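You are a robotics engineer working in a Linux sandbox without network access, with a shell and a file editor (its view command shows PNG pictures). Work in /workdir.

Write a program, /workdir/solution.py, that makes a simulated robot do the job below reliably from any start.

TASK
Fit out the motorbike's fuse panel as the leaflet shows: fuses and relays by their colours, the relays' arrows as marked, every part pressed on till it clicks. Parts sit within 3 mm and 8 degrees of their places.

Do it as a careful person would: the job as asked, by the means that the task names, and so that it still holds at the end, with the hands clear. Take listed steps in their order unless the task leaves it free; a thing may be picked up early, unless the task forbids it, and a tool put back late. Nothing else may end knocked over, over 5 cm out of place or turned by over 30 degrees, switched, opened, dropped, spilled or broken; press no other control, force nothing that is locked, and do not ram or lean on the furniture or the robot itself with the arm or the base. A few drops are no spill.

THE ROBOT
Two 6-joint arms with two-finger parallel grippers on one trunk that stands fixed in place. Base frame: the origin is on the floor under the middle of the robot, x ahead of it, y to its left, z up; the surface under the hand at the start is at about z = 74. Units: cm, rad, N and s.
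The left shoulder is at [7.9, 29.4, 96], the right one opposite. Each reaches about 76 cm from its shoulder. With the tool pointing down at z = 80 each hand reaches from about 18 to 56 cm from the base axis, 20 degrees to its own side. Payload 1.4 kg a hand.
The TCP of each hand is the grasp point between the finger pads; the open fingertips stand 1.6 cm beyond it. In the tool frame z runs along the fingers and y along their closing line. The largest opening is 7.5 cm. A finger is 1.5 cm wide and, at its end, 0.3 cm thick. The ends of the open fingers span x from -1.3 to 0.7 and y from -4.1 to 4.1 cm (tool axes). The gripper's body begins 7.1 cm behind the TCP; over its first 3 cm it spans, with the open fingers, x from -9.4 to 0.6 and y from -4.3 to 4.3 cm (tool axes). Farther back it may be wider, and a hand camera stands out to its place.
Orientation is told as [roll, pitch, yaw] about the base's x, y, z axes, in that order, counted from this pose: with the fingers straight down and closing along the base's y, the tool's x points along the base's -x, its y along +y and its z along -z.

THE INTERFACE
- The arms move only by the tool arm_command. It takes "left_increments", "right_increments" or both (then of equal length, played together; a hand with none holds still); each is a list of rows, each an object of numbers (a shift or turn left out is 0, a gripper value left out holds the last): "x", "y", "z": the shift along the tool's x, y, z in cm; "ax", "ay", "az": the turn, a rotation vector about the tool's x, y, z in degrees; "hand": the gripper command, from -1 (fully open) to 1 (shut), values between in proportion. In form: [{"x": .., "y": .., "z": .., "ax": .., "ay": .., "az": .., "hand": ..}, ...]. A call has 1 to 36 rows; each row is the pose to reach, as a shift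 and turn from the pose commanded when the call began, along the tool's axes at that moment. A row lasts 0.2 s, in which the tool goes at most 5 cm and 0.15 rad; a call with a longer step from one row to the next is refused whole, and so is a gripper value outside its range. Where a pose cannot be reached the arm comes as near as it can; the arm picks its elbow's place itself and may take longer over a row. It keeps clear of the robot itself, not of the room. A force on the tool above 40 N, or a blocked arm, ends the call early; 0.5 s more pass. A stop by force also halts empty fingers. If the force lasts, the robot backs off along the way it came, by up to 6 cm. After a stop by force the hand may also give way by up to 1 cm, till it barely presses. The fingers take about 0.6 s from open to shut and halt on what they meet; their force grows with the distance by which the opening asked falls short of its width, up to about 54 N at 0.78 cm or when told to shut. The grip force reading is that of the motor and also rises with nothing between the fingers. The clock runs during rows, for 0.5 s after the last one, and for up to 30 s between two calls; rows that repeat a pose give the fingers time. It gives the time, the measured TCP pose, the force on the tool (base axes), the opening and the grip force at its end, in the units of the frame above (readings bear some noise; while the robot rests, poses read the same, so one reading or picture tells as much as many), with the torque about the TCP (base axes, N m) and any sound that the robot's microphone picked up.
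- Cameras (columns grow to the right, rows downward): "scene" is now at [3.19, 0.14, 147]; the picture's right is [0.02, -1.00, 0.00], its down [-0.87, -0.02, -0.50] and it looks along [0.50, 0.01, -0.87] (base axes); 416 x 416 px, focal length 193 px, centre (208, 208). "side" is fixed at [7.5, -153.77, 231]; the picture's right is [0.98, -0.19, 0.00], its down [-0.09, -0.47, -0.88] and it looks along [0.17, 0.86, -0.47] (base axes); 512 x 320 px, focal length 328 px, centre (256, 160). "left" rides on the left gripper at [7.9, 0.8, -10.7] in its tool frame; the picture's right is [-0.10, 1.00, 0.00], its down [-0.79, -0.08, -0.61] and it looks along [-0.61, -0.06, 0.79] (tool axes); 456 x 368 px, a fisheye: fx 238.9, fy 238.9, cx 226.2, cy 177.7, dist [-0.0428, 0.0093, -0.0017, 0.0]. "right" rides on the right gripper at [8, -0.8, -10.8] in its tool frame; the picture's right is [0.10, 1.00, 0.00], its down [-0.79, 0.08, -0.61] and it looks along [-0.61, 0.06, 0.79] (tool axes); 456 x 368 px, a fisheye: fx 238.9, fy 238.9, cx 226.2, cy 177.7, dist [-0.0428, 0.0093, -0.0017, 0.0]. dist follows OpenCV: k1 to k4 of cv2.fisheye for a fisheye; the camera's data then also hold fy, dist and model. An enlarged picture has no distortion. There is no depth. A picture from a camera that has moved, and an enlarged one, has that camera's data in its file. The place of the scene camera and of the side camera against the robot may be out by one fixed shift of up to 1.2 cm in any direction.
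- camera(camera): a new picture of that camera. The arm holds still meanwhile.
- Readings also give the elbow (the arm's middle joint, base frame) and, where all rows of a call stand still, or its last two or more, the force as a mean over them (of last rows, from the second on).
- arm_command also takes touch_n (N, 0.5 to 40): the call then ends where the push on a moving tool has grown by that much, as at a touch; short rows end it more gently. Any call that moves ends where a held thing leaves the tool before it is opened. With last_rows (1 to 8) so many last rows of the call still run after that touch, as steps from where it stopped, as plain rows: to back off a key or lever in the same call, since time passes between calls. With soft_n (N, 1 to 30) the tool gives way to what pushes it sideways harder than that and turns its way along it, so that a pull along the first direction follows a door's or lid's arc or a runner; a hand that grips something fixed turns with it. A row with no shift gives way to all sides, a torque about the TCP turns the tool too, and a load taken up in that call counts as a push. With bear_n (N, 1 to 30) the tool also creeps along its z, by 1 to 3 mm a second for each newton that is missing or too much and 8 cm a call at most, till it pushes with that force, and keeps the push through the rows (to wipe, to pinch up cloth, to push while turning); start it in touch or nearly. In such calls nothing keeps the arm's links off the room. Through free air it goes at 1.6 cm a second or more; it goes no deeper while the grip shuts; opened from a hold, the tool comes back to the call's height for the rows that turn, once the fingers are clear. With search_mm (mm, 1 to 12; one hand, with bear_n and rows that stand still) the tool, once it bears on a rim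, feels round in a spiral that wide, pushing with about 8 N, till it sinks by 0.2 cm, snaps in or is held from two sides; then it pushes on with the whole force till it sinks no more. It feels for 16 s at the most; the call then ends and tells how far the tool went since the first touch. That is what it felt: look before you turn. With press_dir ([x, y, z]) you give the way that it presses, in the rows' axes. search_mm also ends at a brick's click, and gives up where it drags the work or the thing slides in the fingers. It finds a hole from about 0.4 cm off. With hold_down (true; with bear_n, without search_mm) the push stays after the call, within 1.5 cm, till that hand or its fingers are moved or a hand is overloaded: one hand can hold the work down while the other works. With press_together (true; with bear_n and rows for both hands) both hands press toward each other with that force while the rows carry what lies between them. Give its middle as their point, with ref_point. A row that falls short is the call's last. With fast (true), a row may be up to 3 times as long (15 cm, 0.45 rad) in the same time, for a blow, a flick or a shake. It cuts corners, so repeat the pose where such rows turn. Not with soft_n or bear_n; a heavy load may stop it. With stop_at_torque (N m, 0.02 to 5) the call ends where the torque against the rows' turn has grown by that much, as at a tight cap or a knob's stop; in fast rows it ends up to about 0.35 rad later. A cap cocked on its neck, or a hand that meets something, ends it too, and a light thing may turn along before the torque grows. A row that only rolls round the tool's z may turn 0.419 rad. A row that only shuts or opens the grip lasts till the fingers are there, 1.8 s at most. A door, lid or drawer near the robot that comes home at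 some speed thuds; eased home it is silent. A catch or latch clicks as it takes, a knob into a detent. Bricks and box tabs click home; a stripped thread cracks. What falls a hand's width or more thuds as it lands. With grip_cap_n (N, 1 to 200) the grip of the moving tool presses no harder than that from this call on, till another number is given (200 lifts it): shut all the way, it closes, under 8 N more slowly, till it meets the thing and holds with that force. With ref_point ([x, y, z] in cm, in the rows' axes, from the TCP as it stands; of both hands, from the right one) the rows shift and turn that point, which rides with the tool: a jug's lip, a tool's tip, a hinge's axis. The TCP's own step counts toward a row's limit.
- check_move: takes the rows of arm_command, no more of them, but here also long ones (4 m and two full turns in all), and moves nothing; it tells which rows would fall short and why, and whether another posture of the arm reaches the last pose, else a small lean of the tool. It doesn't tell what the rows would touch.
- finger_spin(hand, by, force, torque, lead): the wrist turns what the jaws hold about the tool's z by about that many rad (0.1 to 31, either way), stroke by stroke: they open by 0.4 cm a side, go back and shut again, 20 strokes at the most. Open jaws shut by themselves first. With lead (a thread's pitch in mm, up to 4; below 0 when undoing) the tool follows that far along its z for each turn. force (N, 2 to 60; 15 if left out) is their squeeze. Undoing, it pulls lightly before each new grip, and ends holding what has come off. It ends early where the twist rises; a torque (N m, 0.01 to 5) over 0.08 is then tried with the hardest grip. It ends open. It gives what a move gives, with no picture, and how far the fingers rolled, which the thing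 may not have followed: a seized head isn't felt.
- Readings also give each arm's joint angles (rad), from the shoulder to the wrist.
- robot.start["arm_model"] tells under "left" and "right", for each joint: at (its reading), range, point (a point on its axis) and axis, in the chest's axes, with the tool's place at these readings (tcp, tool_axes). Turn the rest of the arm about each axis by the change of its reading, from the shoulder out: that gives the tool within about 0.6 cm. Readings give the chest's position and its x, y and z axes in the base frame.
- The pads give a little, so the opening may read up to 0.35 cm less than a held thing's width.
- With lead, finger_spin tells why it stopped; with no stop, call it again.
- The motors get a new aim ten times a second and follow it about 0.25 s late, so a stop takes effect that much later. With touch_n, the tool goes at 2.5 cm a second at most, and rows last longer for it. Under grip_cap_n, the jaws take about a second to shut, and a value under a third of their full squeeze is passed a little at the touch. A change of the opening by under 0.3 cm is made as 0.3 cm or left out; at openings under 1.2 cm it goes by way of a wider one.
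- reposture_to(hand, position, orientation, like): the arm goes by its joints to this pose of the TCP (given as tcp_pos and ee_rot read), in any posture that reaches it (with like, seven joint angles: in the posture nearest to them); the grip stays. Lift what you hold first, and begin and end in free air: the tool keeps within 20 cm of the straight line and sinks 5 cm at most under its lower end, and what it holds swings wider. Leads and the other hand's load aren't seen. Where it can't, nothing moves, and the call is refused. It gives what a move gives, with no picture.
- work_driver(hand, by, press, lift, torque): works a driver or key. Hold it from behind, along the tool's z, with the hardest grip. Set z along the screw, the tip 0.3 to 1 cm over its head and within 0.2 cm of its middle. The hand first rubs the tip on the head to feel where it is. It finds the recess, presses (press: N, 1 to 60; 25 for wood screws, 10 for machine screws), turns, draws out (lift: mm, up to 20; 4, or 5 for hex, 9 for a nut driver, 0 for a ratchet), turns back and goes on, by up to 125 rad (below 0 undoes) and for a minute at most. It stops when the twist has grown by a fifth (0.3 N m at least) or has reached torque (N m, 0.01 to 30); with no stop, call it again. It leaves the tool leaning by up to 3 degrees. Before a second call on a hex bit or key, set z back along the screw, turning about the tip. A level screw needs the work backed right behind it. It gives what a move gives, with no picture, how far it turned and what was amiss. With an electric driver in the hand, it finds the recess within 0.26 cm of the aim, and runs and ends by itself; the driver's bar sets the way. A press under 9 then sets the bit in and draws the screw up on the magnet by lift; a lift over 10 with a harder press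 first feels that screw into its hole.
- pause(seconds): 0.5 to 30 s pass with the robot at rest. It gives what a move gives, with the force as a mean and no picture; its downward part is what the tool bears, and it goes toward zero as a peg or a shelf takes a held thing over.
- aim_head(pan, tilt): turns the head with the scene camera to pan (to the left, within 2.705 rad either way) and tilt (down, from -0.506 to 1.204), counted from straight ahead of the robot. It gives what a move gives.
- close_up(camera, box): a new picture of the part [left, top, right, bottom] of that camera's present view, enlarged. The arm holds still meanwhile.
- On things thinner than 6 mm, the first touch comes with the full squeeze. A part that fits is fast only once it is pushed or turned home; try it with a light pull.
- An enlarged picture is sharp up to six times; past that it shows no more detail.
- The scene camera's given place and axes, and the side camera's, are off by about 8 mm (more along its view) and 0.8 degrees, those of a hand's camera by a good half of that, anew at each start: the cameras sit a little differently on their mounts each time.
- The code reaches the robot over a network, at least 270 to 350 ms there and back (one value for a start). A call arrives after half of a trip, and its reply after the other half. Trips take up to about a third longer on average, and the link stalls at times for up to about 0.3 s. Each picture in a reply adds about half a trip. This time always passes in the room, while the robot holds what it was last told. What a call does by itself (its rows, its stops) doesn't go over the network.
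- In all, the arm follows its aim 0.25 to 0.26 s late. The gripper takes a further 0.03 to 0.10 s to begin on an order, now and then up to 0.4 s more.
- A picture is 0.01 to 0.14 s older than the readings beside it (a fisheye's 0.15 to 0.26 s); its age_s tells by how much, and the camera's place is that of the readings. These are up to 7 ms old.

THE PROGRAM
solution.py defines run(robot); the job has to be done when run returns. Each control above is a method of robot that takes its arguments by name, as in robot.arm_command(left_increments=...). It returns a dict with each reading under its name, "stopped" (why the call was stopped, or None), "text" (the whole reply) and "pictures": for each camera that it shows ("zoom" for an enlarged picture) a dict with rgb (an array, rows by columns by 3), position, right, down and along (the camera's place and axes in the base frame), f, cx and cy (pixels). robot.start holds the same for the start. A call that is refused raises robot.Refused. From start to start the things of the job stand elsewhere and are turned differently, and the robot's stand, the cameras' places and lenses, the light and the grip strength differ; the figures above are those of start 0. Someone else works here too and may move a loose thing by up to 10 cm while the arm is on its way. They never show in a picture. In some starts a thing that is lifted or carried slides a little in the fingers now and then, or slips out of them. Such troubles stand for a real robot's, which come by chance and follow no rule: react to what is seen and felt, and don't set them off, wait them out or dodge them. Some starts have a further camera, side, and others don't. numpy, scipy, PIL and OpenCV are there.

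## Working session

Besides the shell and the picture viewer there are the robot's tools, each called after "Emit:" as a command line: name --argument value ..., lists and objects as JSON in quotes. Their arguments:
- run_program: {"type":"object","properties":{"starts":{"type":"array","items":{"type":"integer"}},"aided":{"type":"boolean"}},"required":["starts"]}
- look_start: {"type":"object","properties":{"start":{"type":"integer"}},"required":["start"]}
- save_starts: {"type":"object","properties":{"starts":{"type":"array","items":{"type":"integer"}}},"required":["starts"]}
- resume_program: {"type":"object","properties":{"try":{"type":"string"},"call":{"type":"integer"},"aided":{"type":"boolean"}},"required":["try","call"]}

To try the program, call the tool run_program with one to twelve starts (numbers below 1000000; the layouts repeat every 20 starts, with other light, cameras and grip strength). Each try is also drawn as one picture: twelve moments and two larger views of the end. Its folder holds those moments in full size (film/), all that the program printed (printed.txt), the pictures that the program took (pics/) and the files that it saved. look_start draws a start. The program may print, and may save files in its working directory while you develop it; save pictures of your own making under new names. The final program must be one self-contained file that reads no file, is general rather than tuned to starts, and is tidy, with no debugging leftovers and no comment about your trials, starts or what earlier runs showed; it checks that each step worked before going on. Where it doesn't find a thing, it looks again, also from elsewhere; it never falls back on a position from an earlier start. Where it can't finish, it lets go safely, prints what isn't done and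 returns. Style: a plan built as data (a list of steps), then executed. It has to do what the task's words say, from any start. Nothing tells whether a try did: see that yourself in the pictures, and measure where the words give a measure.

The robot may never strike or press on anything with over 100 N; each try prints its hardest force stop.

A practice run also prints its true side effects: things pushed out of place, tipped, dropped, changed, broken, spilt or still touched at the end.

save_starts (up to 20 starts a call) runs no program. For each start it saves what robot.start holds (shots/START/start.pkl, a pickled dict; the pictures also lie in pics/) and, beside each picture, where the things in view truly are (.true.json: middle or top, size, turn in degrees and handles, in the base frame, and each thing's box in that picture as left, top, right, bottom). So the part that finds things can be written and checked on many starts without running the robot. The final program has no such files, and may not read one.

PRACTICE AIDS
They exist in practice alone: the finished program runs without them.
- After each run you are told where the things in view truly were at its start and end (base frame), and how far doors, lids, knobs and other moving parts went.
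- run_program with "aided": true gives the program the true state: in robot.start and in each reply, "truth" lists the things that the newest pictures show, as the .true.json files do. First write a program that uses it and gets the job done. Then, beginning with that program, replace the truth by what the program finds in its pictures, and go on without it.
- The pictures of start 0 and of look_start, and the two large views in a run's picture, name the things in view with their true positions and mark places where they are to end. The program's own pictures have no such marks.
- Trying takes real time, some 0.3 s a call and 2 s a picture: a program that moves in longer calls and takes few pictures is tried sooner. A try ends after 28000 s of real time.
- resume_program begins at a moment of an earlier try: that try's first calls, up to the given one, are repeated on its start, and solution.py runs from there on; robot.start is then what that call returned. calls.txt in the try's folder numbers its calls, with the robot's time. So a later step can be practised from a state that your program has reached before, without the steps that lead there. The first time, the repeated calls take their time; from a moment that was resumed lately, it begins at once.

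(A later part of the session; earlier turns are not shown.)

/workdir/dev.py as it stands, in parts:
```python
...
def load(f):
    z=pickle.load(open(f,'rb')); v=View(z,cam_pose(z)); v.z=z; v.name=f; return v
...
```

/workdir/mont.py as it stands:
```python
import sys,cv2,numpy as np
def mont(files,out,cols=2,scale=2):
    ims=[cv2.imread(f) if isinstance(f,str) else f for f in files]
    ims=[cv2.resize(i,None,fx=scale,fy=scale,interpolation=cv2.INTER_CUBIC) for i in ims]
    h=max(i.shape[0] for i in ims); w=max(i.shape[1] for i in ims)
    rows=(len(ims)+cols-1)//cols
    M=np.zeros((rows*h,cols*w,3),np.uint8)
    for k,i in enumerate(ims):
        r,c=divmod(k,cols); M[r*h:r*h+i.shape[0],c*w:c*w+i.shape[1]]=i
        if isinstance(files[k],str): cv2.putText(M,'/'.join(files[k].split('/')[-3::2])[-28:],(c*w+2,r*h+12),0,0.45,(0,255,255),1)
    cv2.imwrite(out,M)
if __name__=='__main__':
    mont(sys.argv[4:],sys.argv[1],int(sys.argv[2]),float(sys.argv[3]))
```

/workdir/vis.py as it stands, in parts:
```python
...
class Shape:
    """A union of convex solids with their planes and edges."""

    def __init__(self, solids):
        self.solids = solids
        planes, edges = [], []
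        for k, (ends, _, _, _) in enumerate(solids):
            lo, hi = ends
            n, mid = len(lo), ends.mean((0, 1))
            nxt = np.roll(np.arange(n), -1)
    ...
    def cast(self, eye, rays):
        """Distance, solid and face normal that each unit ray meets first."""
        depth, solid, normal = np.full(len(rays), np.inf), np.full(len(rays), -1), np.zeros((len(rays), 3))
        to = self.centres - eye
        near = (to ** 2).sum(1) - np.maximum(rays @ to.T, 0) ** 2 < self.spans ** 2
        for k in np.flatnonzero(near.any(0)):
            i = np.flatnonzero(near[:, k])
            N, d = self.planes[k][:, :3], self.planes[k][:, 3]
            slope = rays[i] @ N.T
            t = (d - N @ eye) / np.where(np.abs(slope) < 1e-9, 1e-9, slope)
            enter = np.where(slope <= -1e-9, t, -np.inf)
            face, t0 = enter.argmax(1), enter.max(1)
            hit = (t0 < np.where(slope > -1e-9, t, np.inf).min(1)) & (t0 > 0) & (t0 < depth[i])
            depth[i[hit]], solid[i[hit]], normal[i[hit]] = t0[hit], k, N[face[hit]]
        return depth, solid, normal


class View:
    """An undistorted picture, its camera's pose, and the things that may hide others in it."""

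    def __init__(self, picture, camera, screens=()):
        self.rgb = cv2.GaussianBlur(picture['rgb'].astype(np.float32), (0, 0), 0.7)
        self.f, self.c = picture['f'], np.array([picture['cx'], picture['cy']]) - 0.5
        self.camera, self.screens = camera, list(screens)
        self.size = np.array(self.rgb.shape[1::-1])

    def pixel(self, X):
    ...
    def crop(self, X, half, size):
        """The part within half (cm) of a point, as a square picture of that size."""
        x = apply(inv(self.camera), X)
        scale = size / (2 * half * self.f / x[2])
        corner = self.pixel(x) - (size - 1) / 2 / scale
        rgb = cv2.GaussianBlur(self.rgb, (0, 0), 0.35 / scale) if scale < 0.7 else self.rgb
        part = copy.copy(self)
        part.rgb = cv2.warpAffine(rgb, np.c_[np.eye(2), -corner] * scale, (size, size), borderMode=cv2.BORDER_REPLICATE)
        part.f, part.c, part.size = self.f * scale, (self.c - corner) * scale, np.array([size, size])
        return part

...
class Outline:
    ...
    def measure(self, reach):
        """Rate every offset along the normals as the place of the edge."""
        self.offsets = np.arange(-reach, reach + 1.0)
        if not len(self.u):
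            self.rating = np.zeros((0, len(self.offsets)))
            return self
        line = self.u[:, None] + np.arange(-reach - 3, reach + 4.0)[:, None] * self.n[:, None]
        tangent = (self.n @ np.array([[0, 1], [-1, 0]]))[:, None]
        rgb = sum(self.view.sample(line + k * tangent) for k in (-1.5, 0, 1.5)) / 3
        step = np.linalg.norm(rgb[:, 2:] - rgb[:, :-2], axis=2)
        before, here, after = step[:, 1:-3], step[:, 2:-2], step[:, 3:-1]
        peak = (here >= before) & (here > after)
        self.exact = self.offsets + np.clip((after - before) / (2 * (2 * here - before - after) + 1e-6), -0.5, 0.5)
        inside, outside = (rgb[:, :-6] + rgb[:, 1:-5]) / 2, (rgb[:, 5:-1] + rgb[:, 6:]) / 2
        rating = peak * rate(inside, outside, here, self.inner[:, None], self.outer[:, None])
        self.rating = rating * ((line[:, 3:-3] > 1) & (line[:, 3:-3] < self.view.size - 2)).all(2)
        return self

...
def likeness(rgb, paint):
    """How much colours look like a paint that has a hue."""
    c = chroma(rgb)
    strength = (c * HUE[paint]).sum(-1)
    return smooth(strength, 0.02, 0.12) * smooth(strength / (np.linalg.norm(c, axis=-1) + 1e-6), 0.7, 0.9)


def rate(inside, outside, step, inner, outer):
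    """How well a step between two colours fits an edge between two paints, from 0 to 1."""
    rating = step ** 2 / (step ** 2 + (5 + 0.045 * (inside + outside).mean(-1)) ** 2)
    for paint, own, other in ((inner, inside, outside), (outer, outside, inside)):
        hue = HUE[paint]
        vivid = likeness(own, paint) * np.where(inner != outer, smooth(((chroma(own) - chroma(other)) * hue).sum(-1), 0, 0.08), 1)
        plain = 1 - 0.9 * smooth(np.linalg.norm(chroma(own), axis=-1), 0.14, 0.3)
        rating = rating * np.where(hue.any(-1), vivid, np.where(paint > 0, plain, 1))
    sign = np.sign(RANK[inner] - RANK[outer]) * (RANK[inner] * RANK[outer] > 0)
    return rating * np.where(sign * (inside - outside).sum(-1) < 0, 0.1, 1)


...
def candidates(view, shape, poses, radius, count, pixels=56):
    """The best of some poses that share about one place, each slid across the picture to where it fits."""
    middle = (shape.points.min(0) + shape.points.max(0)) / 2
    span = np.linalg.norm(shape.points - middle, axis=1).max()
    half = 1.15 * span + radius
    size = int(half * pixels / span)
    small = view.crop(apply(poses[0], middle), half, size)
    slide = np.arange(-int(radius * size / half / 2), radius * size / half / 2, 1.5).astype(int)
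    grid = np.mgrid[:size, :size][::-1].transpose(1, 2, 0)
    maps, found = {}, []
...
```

```bash
mkdir -p /workdir/src && cd /workdir/src && cat > a_geom.py <<'EOF'
"""Fit out a motorbike's fuse panel with two arms.

Every part is found by fitting its shape to the edges in camera pictures. One hand picks it up as it lies, the
hands pass it on until one holds it from above, and that hand presses it home. Lengths are in cm. The world frame
is the panel's: its middle on the table, x away from the robot, z up. A part's frame is at the middle of its
underside as fitted.
"""
import copy
import itertools

import cv2
import numpy as np
from numpy.linalg import inv, norm
from scipy.optimize import least_squares
from scipy.spatial.transform import Rotation

EX, EY, EZ = np.eye(3)


class Trouble(Exception):
    """A step did not turn out as planned."""


# ---------------------------------------------------------------- poses

def unit(v):
    v = np.asarray(v, float)
    return v / (norm(v, axis=-1, keepdims=True) + 1e-12)


def rot(v):
    v = np.array(v, float)
    return Rotation.from_rotvec(v.reshape(-1, 3)).as_matrix().reshape(v.shape[:-1] + (3, 3))


def pose(R=np.eye(3), p=(0, 0, 0)):
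    T = np.zeros(np.broadcast_shapes(np.shape(R)[:-2], np.shape(p)[:-1]) + (4, 4))
    T[..., :3, :3], T[..., :3, 3], T[..., 3, 3] = R, p, 1
    return T


def shift(p):
    return pose(p=p)


def turn(axis, degrees):
    return pose(rot(np.radians(degrees)[..., None] * np.asarray(axis)))


def twist(x):
    return pose(rot(x[..., 3:]), x[..., :3])


def untwist(T):
    angles = Rotation.from_matrix(T[..., :3, :3].reshape(-1, 3, 3)).as_rotvec()
    return np.concatenate([T[..., :3, 3], angles.reshape(T.shape[:-2] + (3,))], -1)


def apply(T, X):
    X = np.asarray(X)
    if X.ndim == 1:
        return T[..., :3, :3] @ X + T[..., :3, 3]
    return X @ np.swapaxes(T[..., :3, :3], -1, -2) + T[..., None, :3, 3]


def degrees_between(A, B):
    return np.degrees(norm(untwist(inv(A) @ B)[..., 3:], axis=-1))


def adjoint(T):
    R = T[:3, :3]
    return np.block([[R, np.cross(T[:3, 3], R.T).T], [np.zeros((3, 3)), R]])


def spread(cm, degrees, frame=np.eye(4)):
    """Covariance of a pose from standard deviations along the axes of a frame that is given in the pose's own."""
    A = adjoint(frame) * np.r_[np.broadcast_to(cm, 3), np.radians(np.broadcast_to(degrees, 3))]
    return A @ A.T


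def smooth(x, lo, hi):
    t = np.clip((x - lo) / (hi - lo), 0, 1)
    return t * t * (3 - 2 * t)


EOF
cat > b_shape.py <<'EOF'
# ---------------------------------------------------------------- shapes

# name: (direction of its hue in degrees, rank of its brightness)
PAINTS = {'any': (None, 0), 'blue': (248, 0), 'red': (32, 0), 'green': (166, 0), 'yellow': (78, 0),
          'brass': (66, 0), 'wood': (56, 0), 'white': (None, 4), 'grey': (None, 3), 'dark': (None, 2),
          'black': (None, 1), 'metal': (None, 0), 'hidden': (None, 0)}
PAINT = {name: i for i, name in enumerate(PAINTS)}
HUE = np.array([(0, 0) if hue is None else rot(np.radians(hue) * EZ)[:2, 0] for hue, _ in PAINTS.values()])
RANK = np.array([rank for _, rank in PAINTS.values()])
SQUARE = np.array([(-1, -1), (1, -1), (1, 1), (-1, 1)])


def circle(r, n=24):
    return r * turn(EZ, np.arange(n) * 360 / n)[:, :2, 0]


def level(outline, z):
    return np.c_[outline, np.full(len(outline), z)]


def loft(lower, upper, paint, radius=0.0, weight=1.0):
    """A convex solid between two outlines, with the radius of its edges and how much they count in a fit."""
    return np.array([lower, upper], float), paint, radius, weight


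def prism(outline, z0, z1, paint, at=(0, 0, 0), axes='xyz', **more):
    order = [axes.index(a) for a in 'xyz']
    return loft(*(level(outline, z)[:, order] + at for z in (z0, z1)), paint, **more)


def box(at, size, paint, **more):
    return prism(SQUARE * size[:2] / 2, -size[2] / 2, size[2] / 2, paint, at, **more)


def collar(outer, inner, height, paint, at):
    return [prism([outer[i - 1], outer[i], inner[i], inner[i - 1]], 0, height, paint, at) for i in range(len(outer))]


class Shape:
    """A union of convex solids with their planes and edges."""

    def __init__(self, solids):
        self.solids, self.planes, edges = solids, [], []
        for k, (ends, *_) in enumerate(solids):
            lo, hi = ends
            n, mid = len(lo), ends.mean((0, 1))
            lo2, hi2 = np.roll(ends, -1, 1)
            N = np.vstack([np.cross(lo2 + hi2 - lo - hi, hi + hi2 - lo - lo2),
                           np.cross(lo - lo[0], lo2 - lo[0]).sum(0), np.cross(hi - hi[0], hi2 - hi[0]).sum(0)])
            P = np.vstack([(lo + hi + lo2 + hi2) / 4, lo.mean(0), hi.mean(0)])
            N = unit(N) * np.sign(((P - mid) * N).sum(1))[:, None]
            self.planes.append((N, (N * P).sum(1)))
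            for i in range(n):
                edges += [(*lo[i], *lo2[i], *N[i], *N[n], k), (*hi[i], *hi2[i], *N[i], *N[n + 1], k),
                          (*lo[i], *hi[i], *N[i], *N[(i - 1) % n], k)]
        edges = np.array(edges)
        self.a, self.b, self.n1, self.n2 = (edges[:, i:i + 3] for i in (0, 3, 6, 9))
        self.owner = edges[:, 12].astype(int)
        self.paint = np.array([PAINT[s[1]] for s in solids])
        self.radius, self.weight = np.array([s[2:] for s in solids], float).T
        self.points = np.vstack([s[0].reshape(-1, 3) for s in solids])
        self.low, self.high = self.points.min(0), self.points.max(0)
        self.middle, self.span = (self.low + self.high) / 2, norm(self.high - self.low) / 2
        self.centres = np.array([s[0].mean((0, 1)) for s in solids])
        self.spans = np.array([norm(s[0] - c, axis=-1).max() for s, c in zip(solids, self.centres)])

    def joined(self, other, T):
        return Shape(self.solids + [(apply(T, ends), *rest) for ends, *rest in other.solids])

    def cast(self, eye, rays):
        """Distance, solid and face normal that each unit ray meets first."""
        depth, solid, normal = np.full(len(rays), np.inf), np.full(len(rays), -1), np.zeros((len(rays), 3))
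        to = self.centres - eye
        near = (to ** 2).sum(1) - np.maximum(rays @ to.T, 0) ** 2 < self.spans ** 2
        for k in np.flatnonzero(near.any(0)):
            i = np.flatnonzero(near[:, k])
            N, d = self.planes[k]
            slope = rays[i] @ N.T
            t = (d - N @ eye) / np.where(np.abs(slope) < 1e-9, 1e-9, slope)
            enter = np.where(slope <= -1e-9, t, -np.inf)
            face, first = enter.argmax(1), enter.max(1)
            hit = (first < np.where(slope > -1e-9, t, np.inf).min(1)) & (first > 0) & (first < depth[i])
            depth[i[hit]], solid[i[hit]], normal[i[hit]] = first[hit], k, N[face[hit]]
        return depth, solid, normal

    def gap(self, X, limit):
        """How far points keep from the shape at the least, told up to a limit for each."""
        gap = np.array(limit, float)
        outside = np.maximum(np.abs(X - self.middle) - (self.high - self.low) / 2, 0)
        near = np.flatnonzero(norm(outside, axis=1) < gap)
        if len(near):
            for (N, d), centre, span in zip(self.planes, self.centres, self.spans):
                i = near[norm(X[near] - centre, axis=1) < span + gap[near]]
                gap[i] = np.minimum(gap[i], (X[i] @ N.T - d).max(1))
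        return gap


def clearance(balls, radii, things, limit=3.0):
    """The least gap between each set of balls and some things, which are pairs of a shape and its pose."""
    X = balls.reshape(-1, 3)
    gap = np.broadcast_to(radii + limit, balls.shape[:-1]).ravel()
    for shape, T in things:
        gap = shape.gap(apply(inv(T), X), gap)
    return (gap.reshape(balls.shape[:-1]) - radii).min(-1)


def blocked(eye, rays, depth, things):
    """Which lines of sight end on one of the things before their depth."""
    out = np.zeros(len(rays), bool)
    for shape, T in things:
        M = inv(T)
        out |= shape.cast(apply(M, eye), rays @ M[:3, :3].T)[0] < depth
    return out


EOF
cat > c_vision.py <<'EOF'
# ---------------------------------------------------------------- fitting shapes to pictures

def chroma(rgb):
    r, g, b = rgb[..., 0], rgb[..., 1], rgb[..., 2]
    return np.stack([r - g, (r + g) / 2 - b], -1) / (r + g + b + 25)[..., None]


def likeness(rgb, paint):
    """How much colours look like a paint that has a hue."""
    c = chroma(rgb)
    strength = (c * HUE[paint]).sum(-1)
    return smooth(strength, 0.02, 0.12) * smooth(strength / (norm(c, axis=-1) + 1e-6), 0.7, 0.9)


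def rate(inside, outside, step, inner, outer):
    """How well a step between two colours fits an edge between two paints, from 0 to 1."""
    rating = step ** 2 / (step ** 2 + (5 + 0.045 * (inside + outside).mean(-1)) ** 2)
    for paint, own, other in ((inner, inside, outside), (outer, outside, inside)):
        hue = HUE[paint]
        stronger = smooth(((chroma(own) - chroma(other)) * hue).sum(-1), 0, 0.08)
        vivid = likeness(own, paint) * np.where(inner != outer, stronger, 1)
        plain = 1 - 0.9 * smooth(norm(chroma(own), axis=-1), 0.14, 0.3)
        rating = rating * np.where(hue.any(-1), vivid, np.where(paint > 0, plain, 1))
    sign = np.sign(RANK[inner] - RANK[outer]) * (RANK[inner] * RANK[outer] > 0)
    return rating * np.where(sign * (inside - outside).sum(-1) < 0, 0.1, 1)


class View:
    """An undistorted picture, its camera's pose, and the things that may hide others in it."""

    def __init__(self, picture, camera, gains=1.0):
        self.rgb = cv2.GaussianBlur((picture['rgb'] * gains).astype(np.float32), (0, 0), 0.7)
        self.f, self.c = picture['f'], np.array([picture['cx'], picture['cy']]) - 0.5
        self.camera, self.screens = camera, []
        self.size = np.array(self.rgb.shape[1::-1])

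    def but(self, **changes):
        other = copy.copy(self)
        vars(other).update(changes)
        return other

    def seen_from(self, T):
        """The same view with its poses told in another frame."""
        M = inv(T)
        return self.but(camera=M @ self.camera, screens=[(shape, M @ S) for shape, S in self.screens])

    def pixel(self, X):
        return X[..., :2] / np.maximum(X[..., 2:], 1e-3) * self.f + self.c

    def project(self, X):
        return self.pixel(apply(inv(self.camera), X))

    def ray(self, u):
        return unit(np.concatenate([(u - self.c) / self.f, np.ones(np.shape(u)[:-1] + (1,))], -1))

    def scale(self, X):
        return self.f / apply(inv(self.camera), X)[2]

    def sample(self, u):
        u = u.astype(np.float32).reshape(len(u), -1, 2)
        return cv2.remap(self.rgb, u[..., 0], u[..., 1], cv2.INTER_LINEAR, borderMode=cv2.BORDER_REPLICATE)

    def crop(self, X, half, size):
        """The part within half (cm) of a point, as a square picture of that size."""
        scale = size / (2 * half * self.scale(X))
        corner = self.project(X) - (size - 1) / 2 / scale
        rgb = cv2.GaussianBlur(self.rgb, (0, 0), 0.35 / scale) if scale < 0.7 else self.rgb
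        rgb = cv2.warpAffine(rgb, np.c_[np.eye(2), -corner] * scale, (size, size), borderMode=cv2.BORDER_REPLICATE)
        return self.but(rgb=rgb, f=self.f * scale, c=(self.c - corner) * scale, size=np.array([size, size]))

    def hidden(self, u, depth):
        return blocked(self.camera[:3, 3], self.ray(u) @ self.camera[:3, :3].T, depth, self.screens)

    def patches(self, shape, T, count=48):
        """Colour, solid and place of the shape's visible surface at a grid of pixels."""
        M = inv(T) @ self.camera
        u = np.clip(self.project(apply(T, shape.points)), 0, self.size - 1)
        u = np.stack(np.meshgrid(*np.linspace(u.min(0), u.max(0), count).T), -1).reshape(-1, 2)
        rays = self.ray(u) @ M[:3, :3].T
        depth, solid, _ = shape.cast(M[:3, 3], rays)
        seen = (solid >= 0) & ~self.hidden(u, depth - 0.05)
        return self.sample(u)[seen, 0], solid[seen], M[:3, 3] + rays[seen] * depth[seen, None]


class Outline:
    """Points on those edges of a shape that a view should show."""

    def __init__(self, view, s, T, spacing):
        M = inv(view.camera) @ T
        eye = inv(M)[:3, 3]
        f1, f2 = (((eye - s.a) * n).sum(1) > 0 for n in (s.n1, s.n2))
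        A, B = apply(M, s.a), apply(M, s.b)
        length = np.minimum(norm(view.pixel(A) - view.pixel(B), axis=1), 3000)
        bend = (s.n1 * s.n2).sum(1)
        use = ((f1 != f2) | (f1 & (bend < 0.8))) & (length > 1.5) & (np.minimum(A[:, 2], B[:, 2]) > 1)
        count = np.where(use & (s.weight[s.owner] > 0), np.ceil(length / spacing), 0).astype(int)
        e = np.repeat(np.arange(len(count)), count)
        t = (np.arange(len(e)) - np.repeat(np.cumsum(count) - count, count) + 0.5) / count[e]
        X = s.a[e] + t[:, None] * (s.b - s.a)[e]
        along, outward = unit(s.b - s.a)[e], (s.n1 + s.n2)[e]
        side = unit(np.cross(along, X - eye))
        side *= np.where((side * outward).sum(1) < 0, -1, 1)[:, None]
        rounding = np.where((f1 != f2)[e, None], side, unit(outward)) - outward / (1.01 + bend)[e, None]
        u, depth = view.pixel(apply(M, X)), norm(X - eye, axis=1)
        n = unit(view.pixel(apply(M, X + 0.01 * along)) - u) @ [[0, 1], [-1, 0]]
        n *= np.where(((view.pixel(apply(M, X + 0.01 * side)) - u) * n).sum(1) < 0, -1, 1)[:, None]
        keep = np.flatnonzero(((u > 3) & (u < view.size - 4)).all(1))
        keep = keep[s.cast(eye, unit(X[keep] - eye))[0] > depth[keep] - 0.03]
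        for pixels in (-4, 4):
            keep = keep[~view.hidden(u[keep] + pixels * n[keep], depth[keep] - 0.02)]
        (_, k0, m0), (_, k1, m1) = (s.cast(eye, view.ray(u[keep] + k * n[keep]) @ M[:3, :3]) for k in (-1.2, 1.2))
        p0, p1 = (np.where(k < 0, 0, s.paint[k]) for k in (k0, k1))
        real = ((p0 != p1) | ((m0 * m1).sum(1) < 0.8)) & (p0 != PAINT['hidden']) & (p1 != PAINT['hidden'])
        keep = keep[real]
        self.view, self.n, self.inner, self.outer = view, n[keep], p0[real], p1[real]
        self.edge, self.t = e[keep], t[keep]  # dbg
        self.X = (X + s.radius[s.owner[e], None] * rounding)[keep]
        self.u = view.pixel(apply(M, self.X))
        share = np.minimum(length / np.maximum(count, 1) / spacing, 1) * s.weight[s.owner]
        self.weight = share[e[keep]] * np.where(self.inner == self.outer, 0.4, 1)

    def measure(self, reach):
        """Rate every offset along the normals as the place of the edge."""
        line = self.u[:, None] + np.arange(-reach - 3, reach + 4.0)[:, None] * self.n[:, None]
        tangent = (self.n @ [[0, 1], [-1, 0]])[:, None]
        rgb = sum(self.view.sample(line + k * tangent) for k in (-1.5, 0, 1.5)) / 3
        step = norm(rgb[:, 2:] - rgb[:, :-2], axis=2)
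        before, here, after = step[:, 1:-3], step[:, 2:-2], step[:, 3:-1]
        fraction = np.clip((after - before) / (2 * (2 * here - before - after) + 1e-6), -0.5, 0.5)
        self.offsets = np.arange(-reach, reach + 1.0) + fraction
        inside, outside = (rgb[:, :-6] + rgb[:, 1:-5]) / 2, (rgb[:, 5:-1] + rgb[:, 6:]) / 2
        peak = (here >= before) & (here > after) & ((line > 1) & (line < self.view.size - 2)).all(2)[:, 3:-3]
        self.rating = peak * rate(inside, outside, here, self.inner[:, None], self.outer[:, None])

    def match(self, moved, blur):
        """Where each edge lies if it is expected so many pixels on, how sure that is, and its best rating."""
        w = self.rating * np.exp(-0.5 * ((self.offsets - moved[:, None]) / blur) ** 2)
        total = w.sum(1)
        return (w * self.offsets).sum(1) / (total + 1e-9), total / (total + 0.25), w.max(1)

    def slopes(self, T):
        """How far the points have moved along their normals at a pose, and how that changes with the pose."""
        M = inv(self.view.camera) @ T
        X = apply(M, self.X)
        g = self.view.f / X[:, 2:] * np.c_[self.n, -(self.n * X[:, :2]).sum(1) / X[:, 2]] @ M[:3, :3]
        return ((self.view.pixel(X) - self.u) * self.n).sum(1), np.c_[g, np.cross(self.X, g)]


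class Fit:
    """The pose of a shape that best explains the edges in a view, given a prior pose with its covariance."""

    def __init__(self, view, shape, prior, cov, reach, start=None, spacing=7):
        T, info = prior if start is None else start, inv(cov)
        self.T, self.info, self.score, self.length = prior, info, 0.0, 0.0
        for r in [r for r in (reach, reach / 2.2) if r > 6] + [6, 4]:
            o = Outline(view, shape, T, spacing)
            if len(o.u) < 4:
                return
            o.measure(int(r * 1.3) + 1)
            for blur in np.geomspace(r / 1.7, max(r / 4.5, 1.0), 6):
                moved, J = o.slopes(T)
                place, sure, _ = o.match(moved, blur)
                w = sure * o.weight * spacing / 14 / blur ** 2
                H = info + (J.T * w) @ J
                T = T @ twist(1.25 * np.linalg.solve(H, info @ untwist(inv(T) @ prior) + J.T @ (w * (place - moved))))
        self.T, self.info, self.length = T, H, o.weight.sum() * spacing
        self.score = o.match(o.slopes(T)[0], 1.5)[2] @ o.weight * spacing / (self.length + 20)


def best_fit(view, shape, prior, cov, radius, **more):
    """A fit that starts from several places across the line of sight, up to a radius (cm) from the prior."""
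    pixels = radius * view.scale(apply(prior, shape.middle))
    starts = [(0, 0), *circle(0.65 * radius, 6)] if pixels > 16 else [(0, 0)]
    reach = min(max(pixels, 8), 14 + pixels / 5)
    fits = [Fit(view, shape, prior, cov, reach, shift(view.camera[:3, :2] @ s) @ prior, **more) for s in starts]
    return max(fits, key=lambda fit: fit.score)


def candidates(view, shape, poses, radius, count, pixels=56):
    """The best of some poses that share about one place, each slid across the picture to where it fits."""
    half = 1.15 * shape.span + radius
    size = int(half * pixels / shape.span)
    small = view.crop(apply(poses[0], shape.middle), half, size)
    slide = int(radius * size / half / 2)
    grid = np.mgrid[:size, :size][::-1].transpose(1, 2, 0)
    ways, maps, found = circle(1, 16), {}, []

    def evidence(inner, outer, way):
        if (inner, outer, way) not in maps:
            a, b, c, d = (small.sample(grid + k * ways[way]) for k in (-2, -1, 1, 2))
            step = norm(c - b, axis=-1)
            across = norm(small.sample(grid + ways[way - 4]) - small.sample(grid - ways[way - 4]), axis=-1)
            m = (rate(a, d, 0.7 * step, inner, outer) * smooth(step / (across + 1), 1.0, 2.2)).astype(np.float32)
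            m = 0.4 * m + 0.4 * cv2.dilate(m, np.ones((3, 3))) + 0.2 * cv2.dilate(m, np.ones((5, 5)))
            maps[inner, outer, way] = np.pad(m, slide)
        return maps[inner, outer, way]

    for T in poses:
        o = Outline(small, shape, T, 4)
        way = np.round(np.arctan2(o.n[:, 1], o.n[:, 0]) * 8 / np.pi).astype(int) % 16
        total = np.zeros((2 * slide + 1, 2 * slide + 1), np.float32)
        for (x, y), w, *edge in zip(np.round(o.u).astype(int), o.weight, o.inner, o.outer, way):
            total += w * evidence(*edge)[y:y + 2 * slide + 1, x:x + 2 * slide + 1]
        y, x = np.unravel_index(total.argmax(), total.shape)
        X = apply(inv(small.camera) @ T, shape.middle)
        old, new = (small.camera[:3, :3] @ small.ray(small.pixel(X) + d) for d in ((0, 0), (x - slide, y - slide)))
        moved = norm(X) * (new * old[2] / new[2] - old) if old[2] < -0.3 else norm(X) * (new - old)
        found.append((total.max() / (o.weight.sum() + 15), shift(moved) @ T))
    found.sort(key=lambda f: -f[0])
    return [T for _, T in found[:count]]


class Belief:
    """A pose with its covariance."""

    def __init__(self, T, cov):
        self.T, self.cov = T, cov

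    def moved(self, left=np.eye(4), right=np.eye(4), more=0.0):
        A = adjoint(inv(right))
        return Belief(left @ self.T @ right, A @ self.cov @ A.T + more)

    def inverse(self):
        A = adjoint(self.T)
        return Belief(inv(self.T), A @ self.cov @ A.T)

    def after(self, view, shape, radius, cm=0.02, degrees=0.3, start=None):
        """The belief once a view is taken in whose camera may be out by so much, and how well the shape fitted."""
        middle = apply(self.T, shape.middle)
        sight = middle - view.camera[:3, 3]
        axes = Rotation.align_vectors([sight @ self.T[:3, :3]], [EZ])[0].as_matrix()
        depth = np.hypot(cm, norm(sight) * 0.012 / np.sqrt(shape.span))
        S = self.cov + spread((cm, cm, depth), degrees, pose(axes, shape.middle))
        fit = best_fit(view, shape, self.T, S, radius) if start is None else Fit(view, shape, self.T, S, 12, start)
        K = self.cov @ inv(S)
        return Belief(self.T @ twist(K @ untwist(inv(self.T) @ fit.T)), self.cov - K @ (S - inv(fit.info)) @ K.T), fit


EOF
cat > d_models.py <<'EOF'
# ---------------------------------------------------------------- the panel, the parts and the gripper

TOP = 3.42
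RELAY_Y = {'white': 7.03, 'blue': 0.41}
FUSE_Y = {'yellow': 0.64, 'green': 3.04, 'red': 5.44, 'blue': 7.84}
FLASHER_AT, IGNITION_AT, BLOCK_AT = (3.61, -6.39, TOP), (-3.6, -6.41, TOP), (-3.605, 4.235, TOP)
BLOCK_HEIGHT = 0.806


def panel_shape():
    solids = [box((0, 0, 0.3), (15.54, 23.4, 0.6), 'dark', weight=0.5),
              box((0, 0, TOP / 2 + 0.3), (12.9, 19.94, TOP - 0.6), 'dark', weight=0.3),
              prism(SQUARE * (1.385, 5.106), 0, BLOCK_HEIGHT, 'grey', BLOCK_AT)]
    for colour, y in RELAY_Y.items():
        solids += collar(SQUARE * 1.753, SQUARE * 1.466, 1.25, colour, (3.6, y, TOP))
        solids.append(prism([(0.63, 0), (1.55, -0.58), (1.55, 0.58)], 0, 0.01, 'white', (0, y, TOP)))
    solids += collar(circle(1.84, 20), circle(1.64, 20), 1.36, 'grey', FLASHER_AT)
    solids += collar(SQUARE * (0.944, 1.642), SQUARE * (0.694, 1.369), 1.25, 'red', IGNITION_AT)
    for colour, y in FUSE_Y.items():
        solids.append(box((-1.366, y, TOP), (0.72, 1.62, 0.02), colour))
        solids.append(box((BLOCK_AT[0], y, TOP + BLOCK_HEIGHT), (1.74, 0.38, 0.01), 'black'))
    return Shape(solids)


def blade(at, axes, width, length, paint):
    w = width / 2
    outline = [(-w, 0), (-w, 0.13 - length), (0.13 - w, -length), (w - 0.13, -length), (w, 0.13 - length), (w, 0)]
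    return prism(outline, -0.04, 0.04, paint, at, axes, weight=0.7)


def relay_shape(colour):
    blades = [((0.85, 0, 0), 'yzx'), ((-0.815, 0, 0), 'xzy'), ((0, 0.85, 0), 'xzy'), ((0, -0.85, 0), 'xzy')]
    return Shape([box((0, 0, 1.65), (2.8, 2.8, 2.7), colour, radius=0.08),
                  box((0, 0, 0.15), (2.86, 2.86, 0.3), 'black'),
                  prism(ARROW, 3.0, 3.01, 'white' if colour == 'blue' else 'black')]
                 + [blade(at, axes, 0.635, 1.12, 'brass') for at, axes in blades])


def fuse_shape(colour):
    return Shape([box((0, 0, 0.54), (1.85, 0.5, 1.08), colour, radius=0.04),
                  box((0, 0, 1.165), (1.91, 0.54, 0.17), colour, radius=0.03)]
                 + [blade((x, 0, 0), 'xzy', 0.52, 0.65, 'metal') for x in (-0.467, 0.467)])


def flasher_shape():
    rings = [level(circle(r), z) for r, z in ((1.39, 0), (1.5, 0.11), (1.5, 3.44), (1.39, 3.55))]
    return Shape([loft(rings[i], rings[i + 1], 'metal') for i in (1, 0, 2)]
                 + [blade((0, y, 0), 'xzy', 0.63, 1.1, 'brass') for y in (-0.49, 0.49)])


def ignition_shape():
    return Shape([box((0, 0, 1.8), (2.42, 5.6, 3.6), 'red', radius=0.15),
                  box((0, 0, -0.61), (1.22, 2.64, 1.22), 'white', radius=0.08)]
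                 + [box((x, 0, 1.86), (0.02, 4.44, 1.83), 'white') for x in (-1.21, 1.21)])


def lid_shape():
    return Shape([box((0, 0, 1.2), (3.45, 10.9, 2.4), 'metal', weight=0.6)]
                 + [box((x, 0, 2.4), (0.9, 3.0, 0.02), 'grey', weight=2) for x in (-1.2, 1.2)])


ARROW = np.array([(-0.85, 0), (0.5, -0.9), (0.5, 0.9)])
PANEL = panel_shape()

# A finger's sections along the tool's z: z, x from, x to, and its inner and outer face beyond half the opening.
FINGER = np.array([(0.9, -0.58, 0.6, -0.054, 0.232), (-1.68, -2.8, 0.666, 0.016, 0.65),
                   (-4.5, -5.25, 0.7, 0.193, 1.805), (-6.5, -9.4, 0.7, 0.2, 2.1)])
TIP = FINGER[0, 0]


def fingers_shape(width):
    solids = []
    for side in (1, -1):
        rings = np.array([[(x, side * (width / 2 + y), z) for x, y in ((a, i), (b, i), (b, o), (a, o))]
                          for z, a, b, i, o in FINGER])
        root = rings[2:] + np.array([(-0.3, -0.1, 0.3), (0.1, -0.1, 0.3), (0.1, 0.1, 0.3), (-0.3, 0.1, 0.3)]) * (1, side, 1)
        solids += [loft(*rings[k:k + 2], 'dark', radius=0.04) for k in (0, 1)] + [loft(*root, 'hidden', weight=0)]
    return Shape(solids)


def finger_points(width):
    z = np.array([0.9, 0.5, 0, -0.6, -1.2, -1.9, -2.7, -3.6, -4.5, -5.5, -6.5])
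    a, b, inner, outer = (np.interp(-z, -FINGER[:, 0], FINGER[:, k]) for k in range(1, 5))
    return np.array([(x, side * (width / 2 + y), z[k]) for k in range(len(z)) for side in (1, -1)
                     for x in np.linspace(a[k], b[k], 3 + k // 2) for y in (inner[k], outer[k])[k > 5:]])


WRIST = Shape([box((-4.35, 0, -8.5), (10.3, 10, 4), 'hidden'), box((9.1, 0, -12.3), (3.2, 4.6, 3.2), 'hidden'),
               prism(circle(3.2, 8), -20, -10, 'hidden', (-4.4, 0, 0)), box((3.5, 0, -13.5), (10, 3, 2), 'hidden')])
WRIST_BALLS = np.array([(x, y, z, 1.2) for x in np.linspace(-8.5, -0.2, 4) for y in (-4, -1.3, 1.3, 4) for z in (-7.5, -9.6)]
                       + [(-4.4, 0, z, 3.4) for z in (-12.5, -16.6)] + [(x, 0, -13.5, 1.5) for x in (1, 3.5, 6)]
                       + [(9.1, y, -12.3, 1.9) for y in (-0.9, 0.9)])


EOF
```

```text
(no output)
```

```bash
cd /workdir && ls shots/*/pics/*side.png | head -20; python3 - <<'EOF'
import cv2
a=cv2.imread('runs/003_start1/pics/000_side.png'); b=cv2.imread('runs/003_start1/pics/005_scene.png')
a=cv2.resize(a[60:300,110:400],None,fx=3.4,fy=3.4,interpolation=cv2.INTER_CUBIC); b=cv2.resize(b,None,fx=2,fy=2,interpolation=cv2.INTER_CUBIC)
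from mont import mont
mont([a,b],'/tmp/m.png',2,1)
EOF
cat runs/003_start1/pics/005_scene.json runs/003_start1/pics/000_side.json
```

```text
shots/0/pics/000_side.png
shots/1/pics/000_side.png
shots/10/pics/000_side.png
shots/11/pics/000_side.png
shots/12/pics/000_side.png
shots/13/pics/000_side.png
shots/14/pics/000_side.png
shots/15/pics/000_side.png
shots/16/pics/000_side.png
shots/17/pics/000_side.png
shots/19/pics/000_side.png
shots/2/pics/000_side.png
shots/3/pics/000_side.png
shots/4/pics/000_side.png
shots/5/pics/000_side.png
shots/6/pics/000_side.png
shots/7/pics/000_side.png
shots/8/pics/000_side.png
shots/9/pics/000_side.png
{"position": [3.55, 0.66, 147.39], "right": [0.081, -0.9967, 0.0], "down": [-0.839, -0.0682, -0.5399], "along": [0.5381, 0.0437, -0.8417], "f": 159.0, "cx": 208.0, "cy": 208.0, "age_s": 0.026}{"position": [157.47, -56.88, 193.26], "right": [0.8267, 0.5627, 0.0], "down": [0.223, -0.3276, -0.9181], "along": [-0.5166, 0.759, -0.3963], "f": 230.2, "cx": 256.0, "cy": 160.0, "age_s": 0.032}
```

View /tmp/m.png

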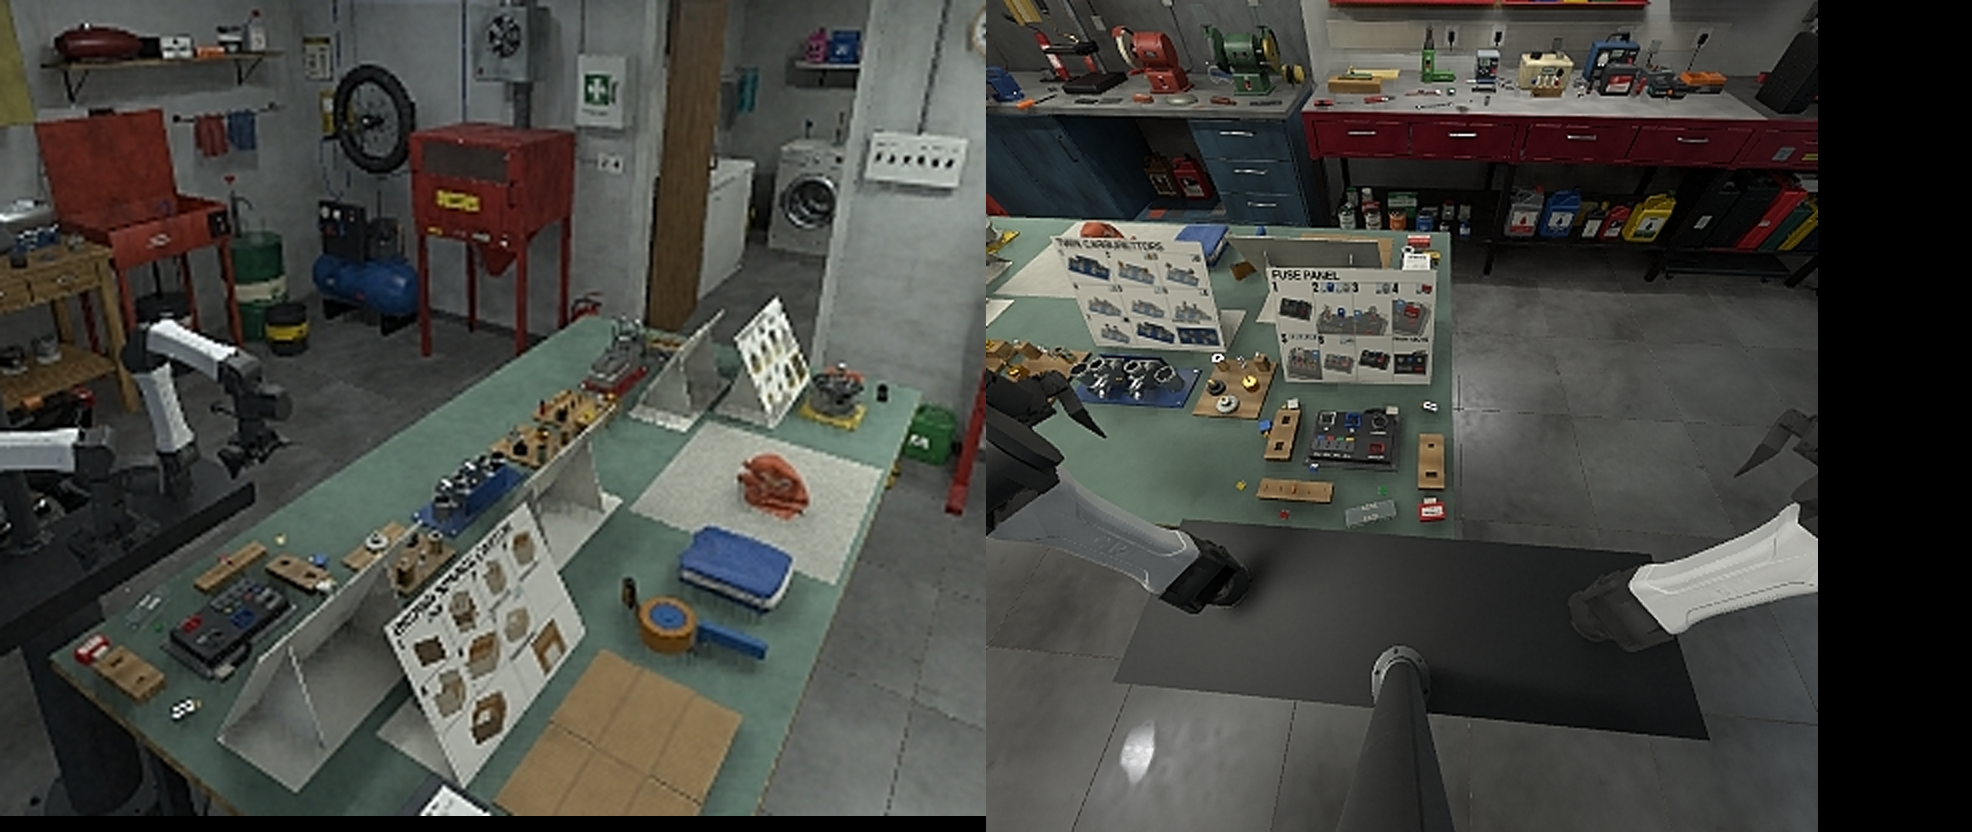

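```bash
cd /workdir && python3 - <<'EOF'
import json,numpy as np
np.set_printoptions(precision=2,suppress=True)
def ray(j,u): 
    return np.array(j['position']),np.array(j['right'])*(u[0]-j['cx'])/j['f']+np.array(j['down'])*(u[1]-j['cy'])/j['f']+j['along']
j=json.load(open('runs/003_start1/pics/005_scene.json')); s=json.load(open('runs/003_start1/pics/000_side.json'))
for z in (86,88,89.3):
  print(z,[ (lambda p,d:p+d*(z-p[2])/d[2])(*ray(j,u)) for u in ((98.5,260),(332,277.5),(64,340.5),(361.5,370))])
def tri(a,b):
    (p,d),(q,e)=a,b; t=np.linalg.lstsq(np.c_[d,-e],q-p,rcond=None)[0]; return p+d*t[0],q+e*t[1]
S=lambda x,y:(110+x/3.4,60+y/3.4); H=lambda x,y:((x-986)/2,y/2)
print('plate corner',tri(ray(j,(98.5,260)),ray(s,S(254,484))),tri(ray(j,(98.5,260)),ray(s,S(254,500))))
print('leaf top right',tri(ray(j,H(1436,268)),ray(s,S(262,655))),'foot right',tri(ray(j,H(1431,385)),ray(s,S(216,742))))
print('leaf top left',tri(ray(j,H(1267,266)),ray(s,S(392,540))))
for u in (H(1283,383),H(1431,385)): print((lambda p,d:p+d*(74-p[2])/d[2])(*ray(j,u)))
for u in (H(1267,266),H(1436,268)): print((lambda p,d:p+d*(100.6-p[2])/d[2])(*ray(j,u)))
EOF
```

```text
86 [array([16.09, 43.33, 86.  ]), array([ 16.91, -42.83,  86.  ]), array([-7.59, 42.94, 86.  ]), array([ -6.97, -42.92,  86.  ])]
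88 [array([15.68, 41.94, 88.  ]), array([ 16.47, -41.41,  88.  ]), array([-7.23, 41.56, 88.  ]), array([ -6.63, -41.5 ,  88.  ])]
89.3 [array([15.41, 41.04, 89.3 ]), array([ 16.19, -40.49,  89.3 ]), array([-6.99, 40.67, 89.3 ]), array([ -6.41, -40.58,  89.3 ])]
plate corner (array([16.41, 44.45, 84.4 ]), array([16.38, 44.26, 84.26])) (array([16.91, 46.12, 81.99]), array([16.55, 43.47, 80.07]))
leaf top right (array([ 76.56,  -1.76, 101.4 ]), array([ 76.54,  -1.85, 101.37])) foot right (array([61.73, -3.1 , 74.2 ]), array([61.62, -3.46, 74.13]))
leaf top left (array([ 71.84,  38.55, 102.82]), array([71.63, 33.53, 98.23]))
[59.12 40.24 74.  ]
[61.89 -3.11 74.  ]
[ 75.24  40.43 100.6 ]
[ 77.82  -1.81 100.6 ]
```

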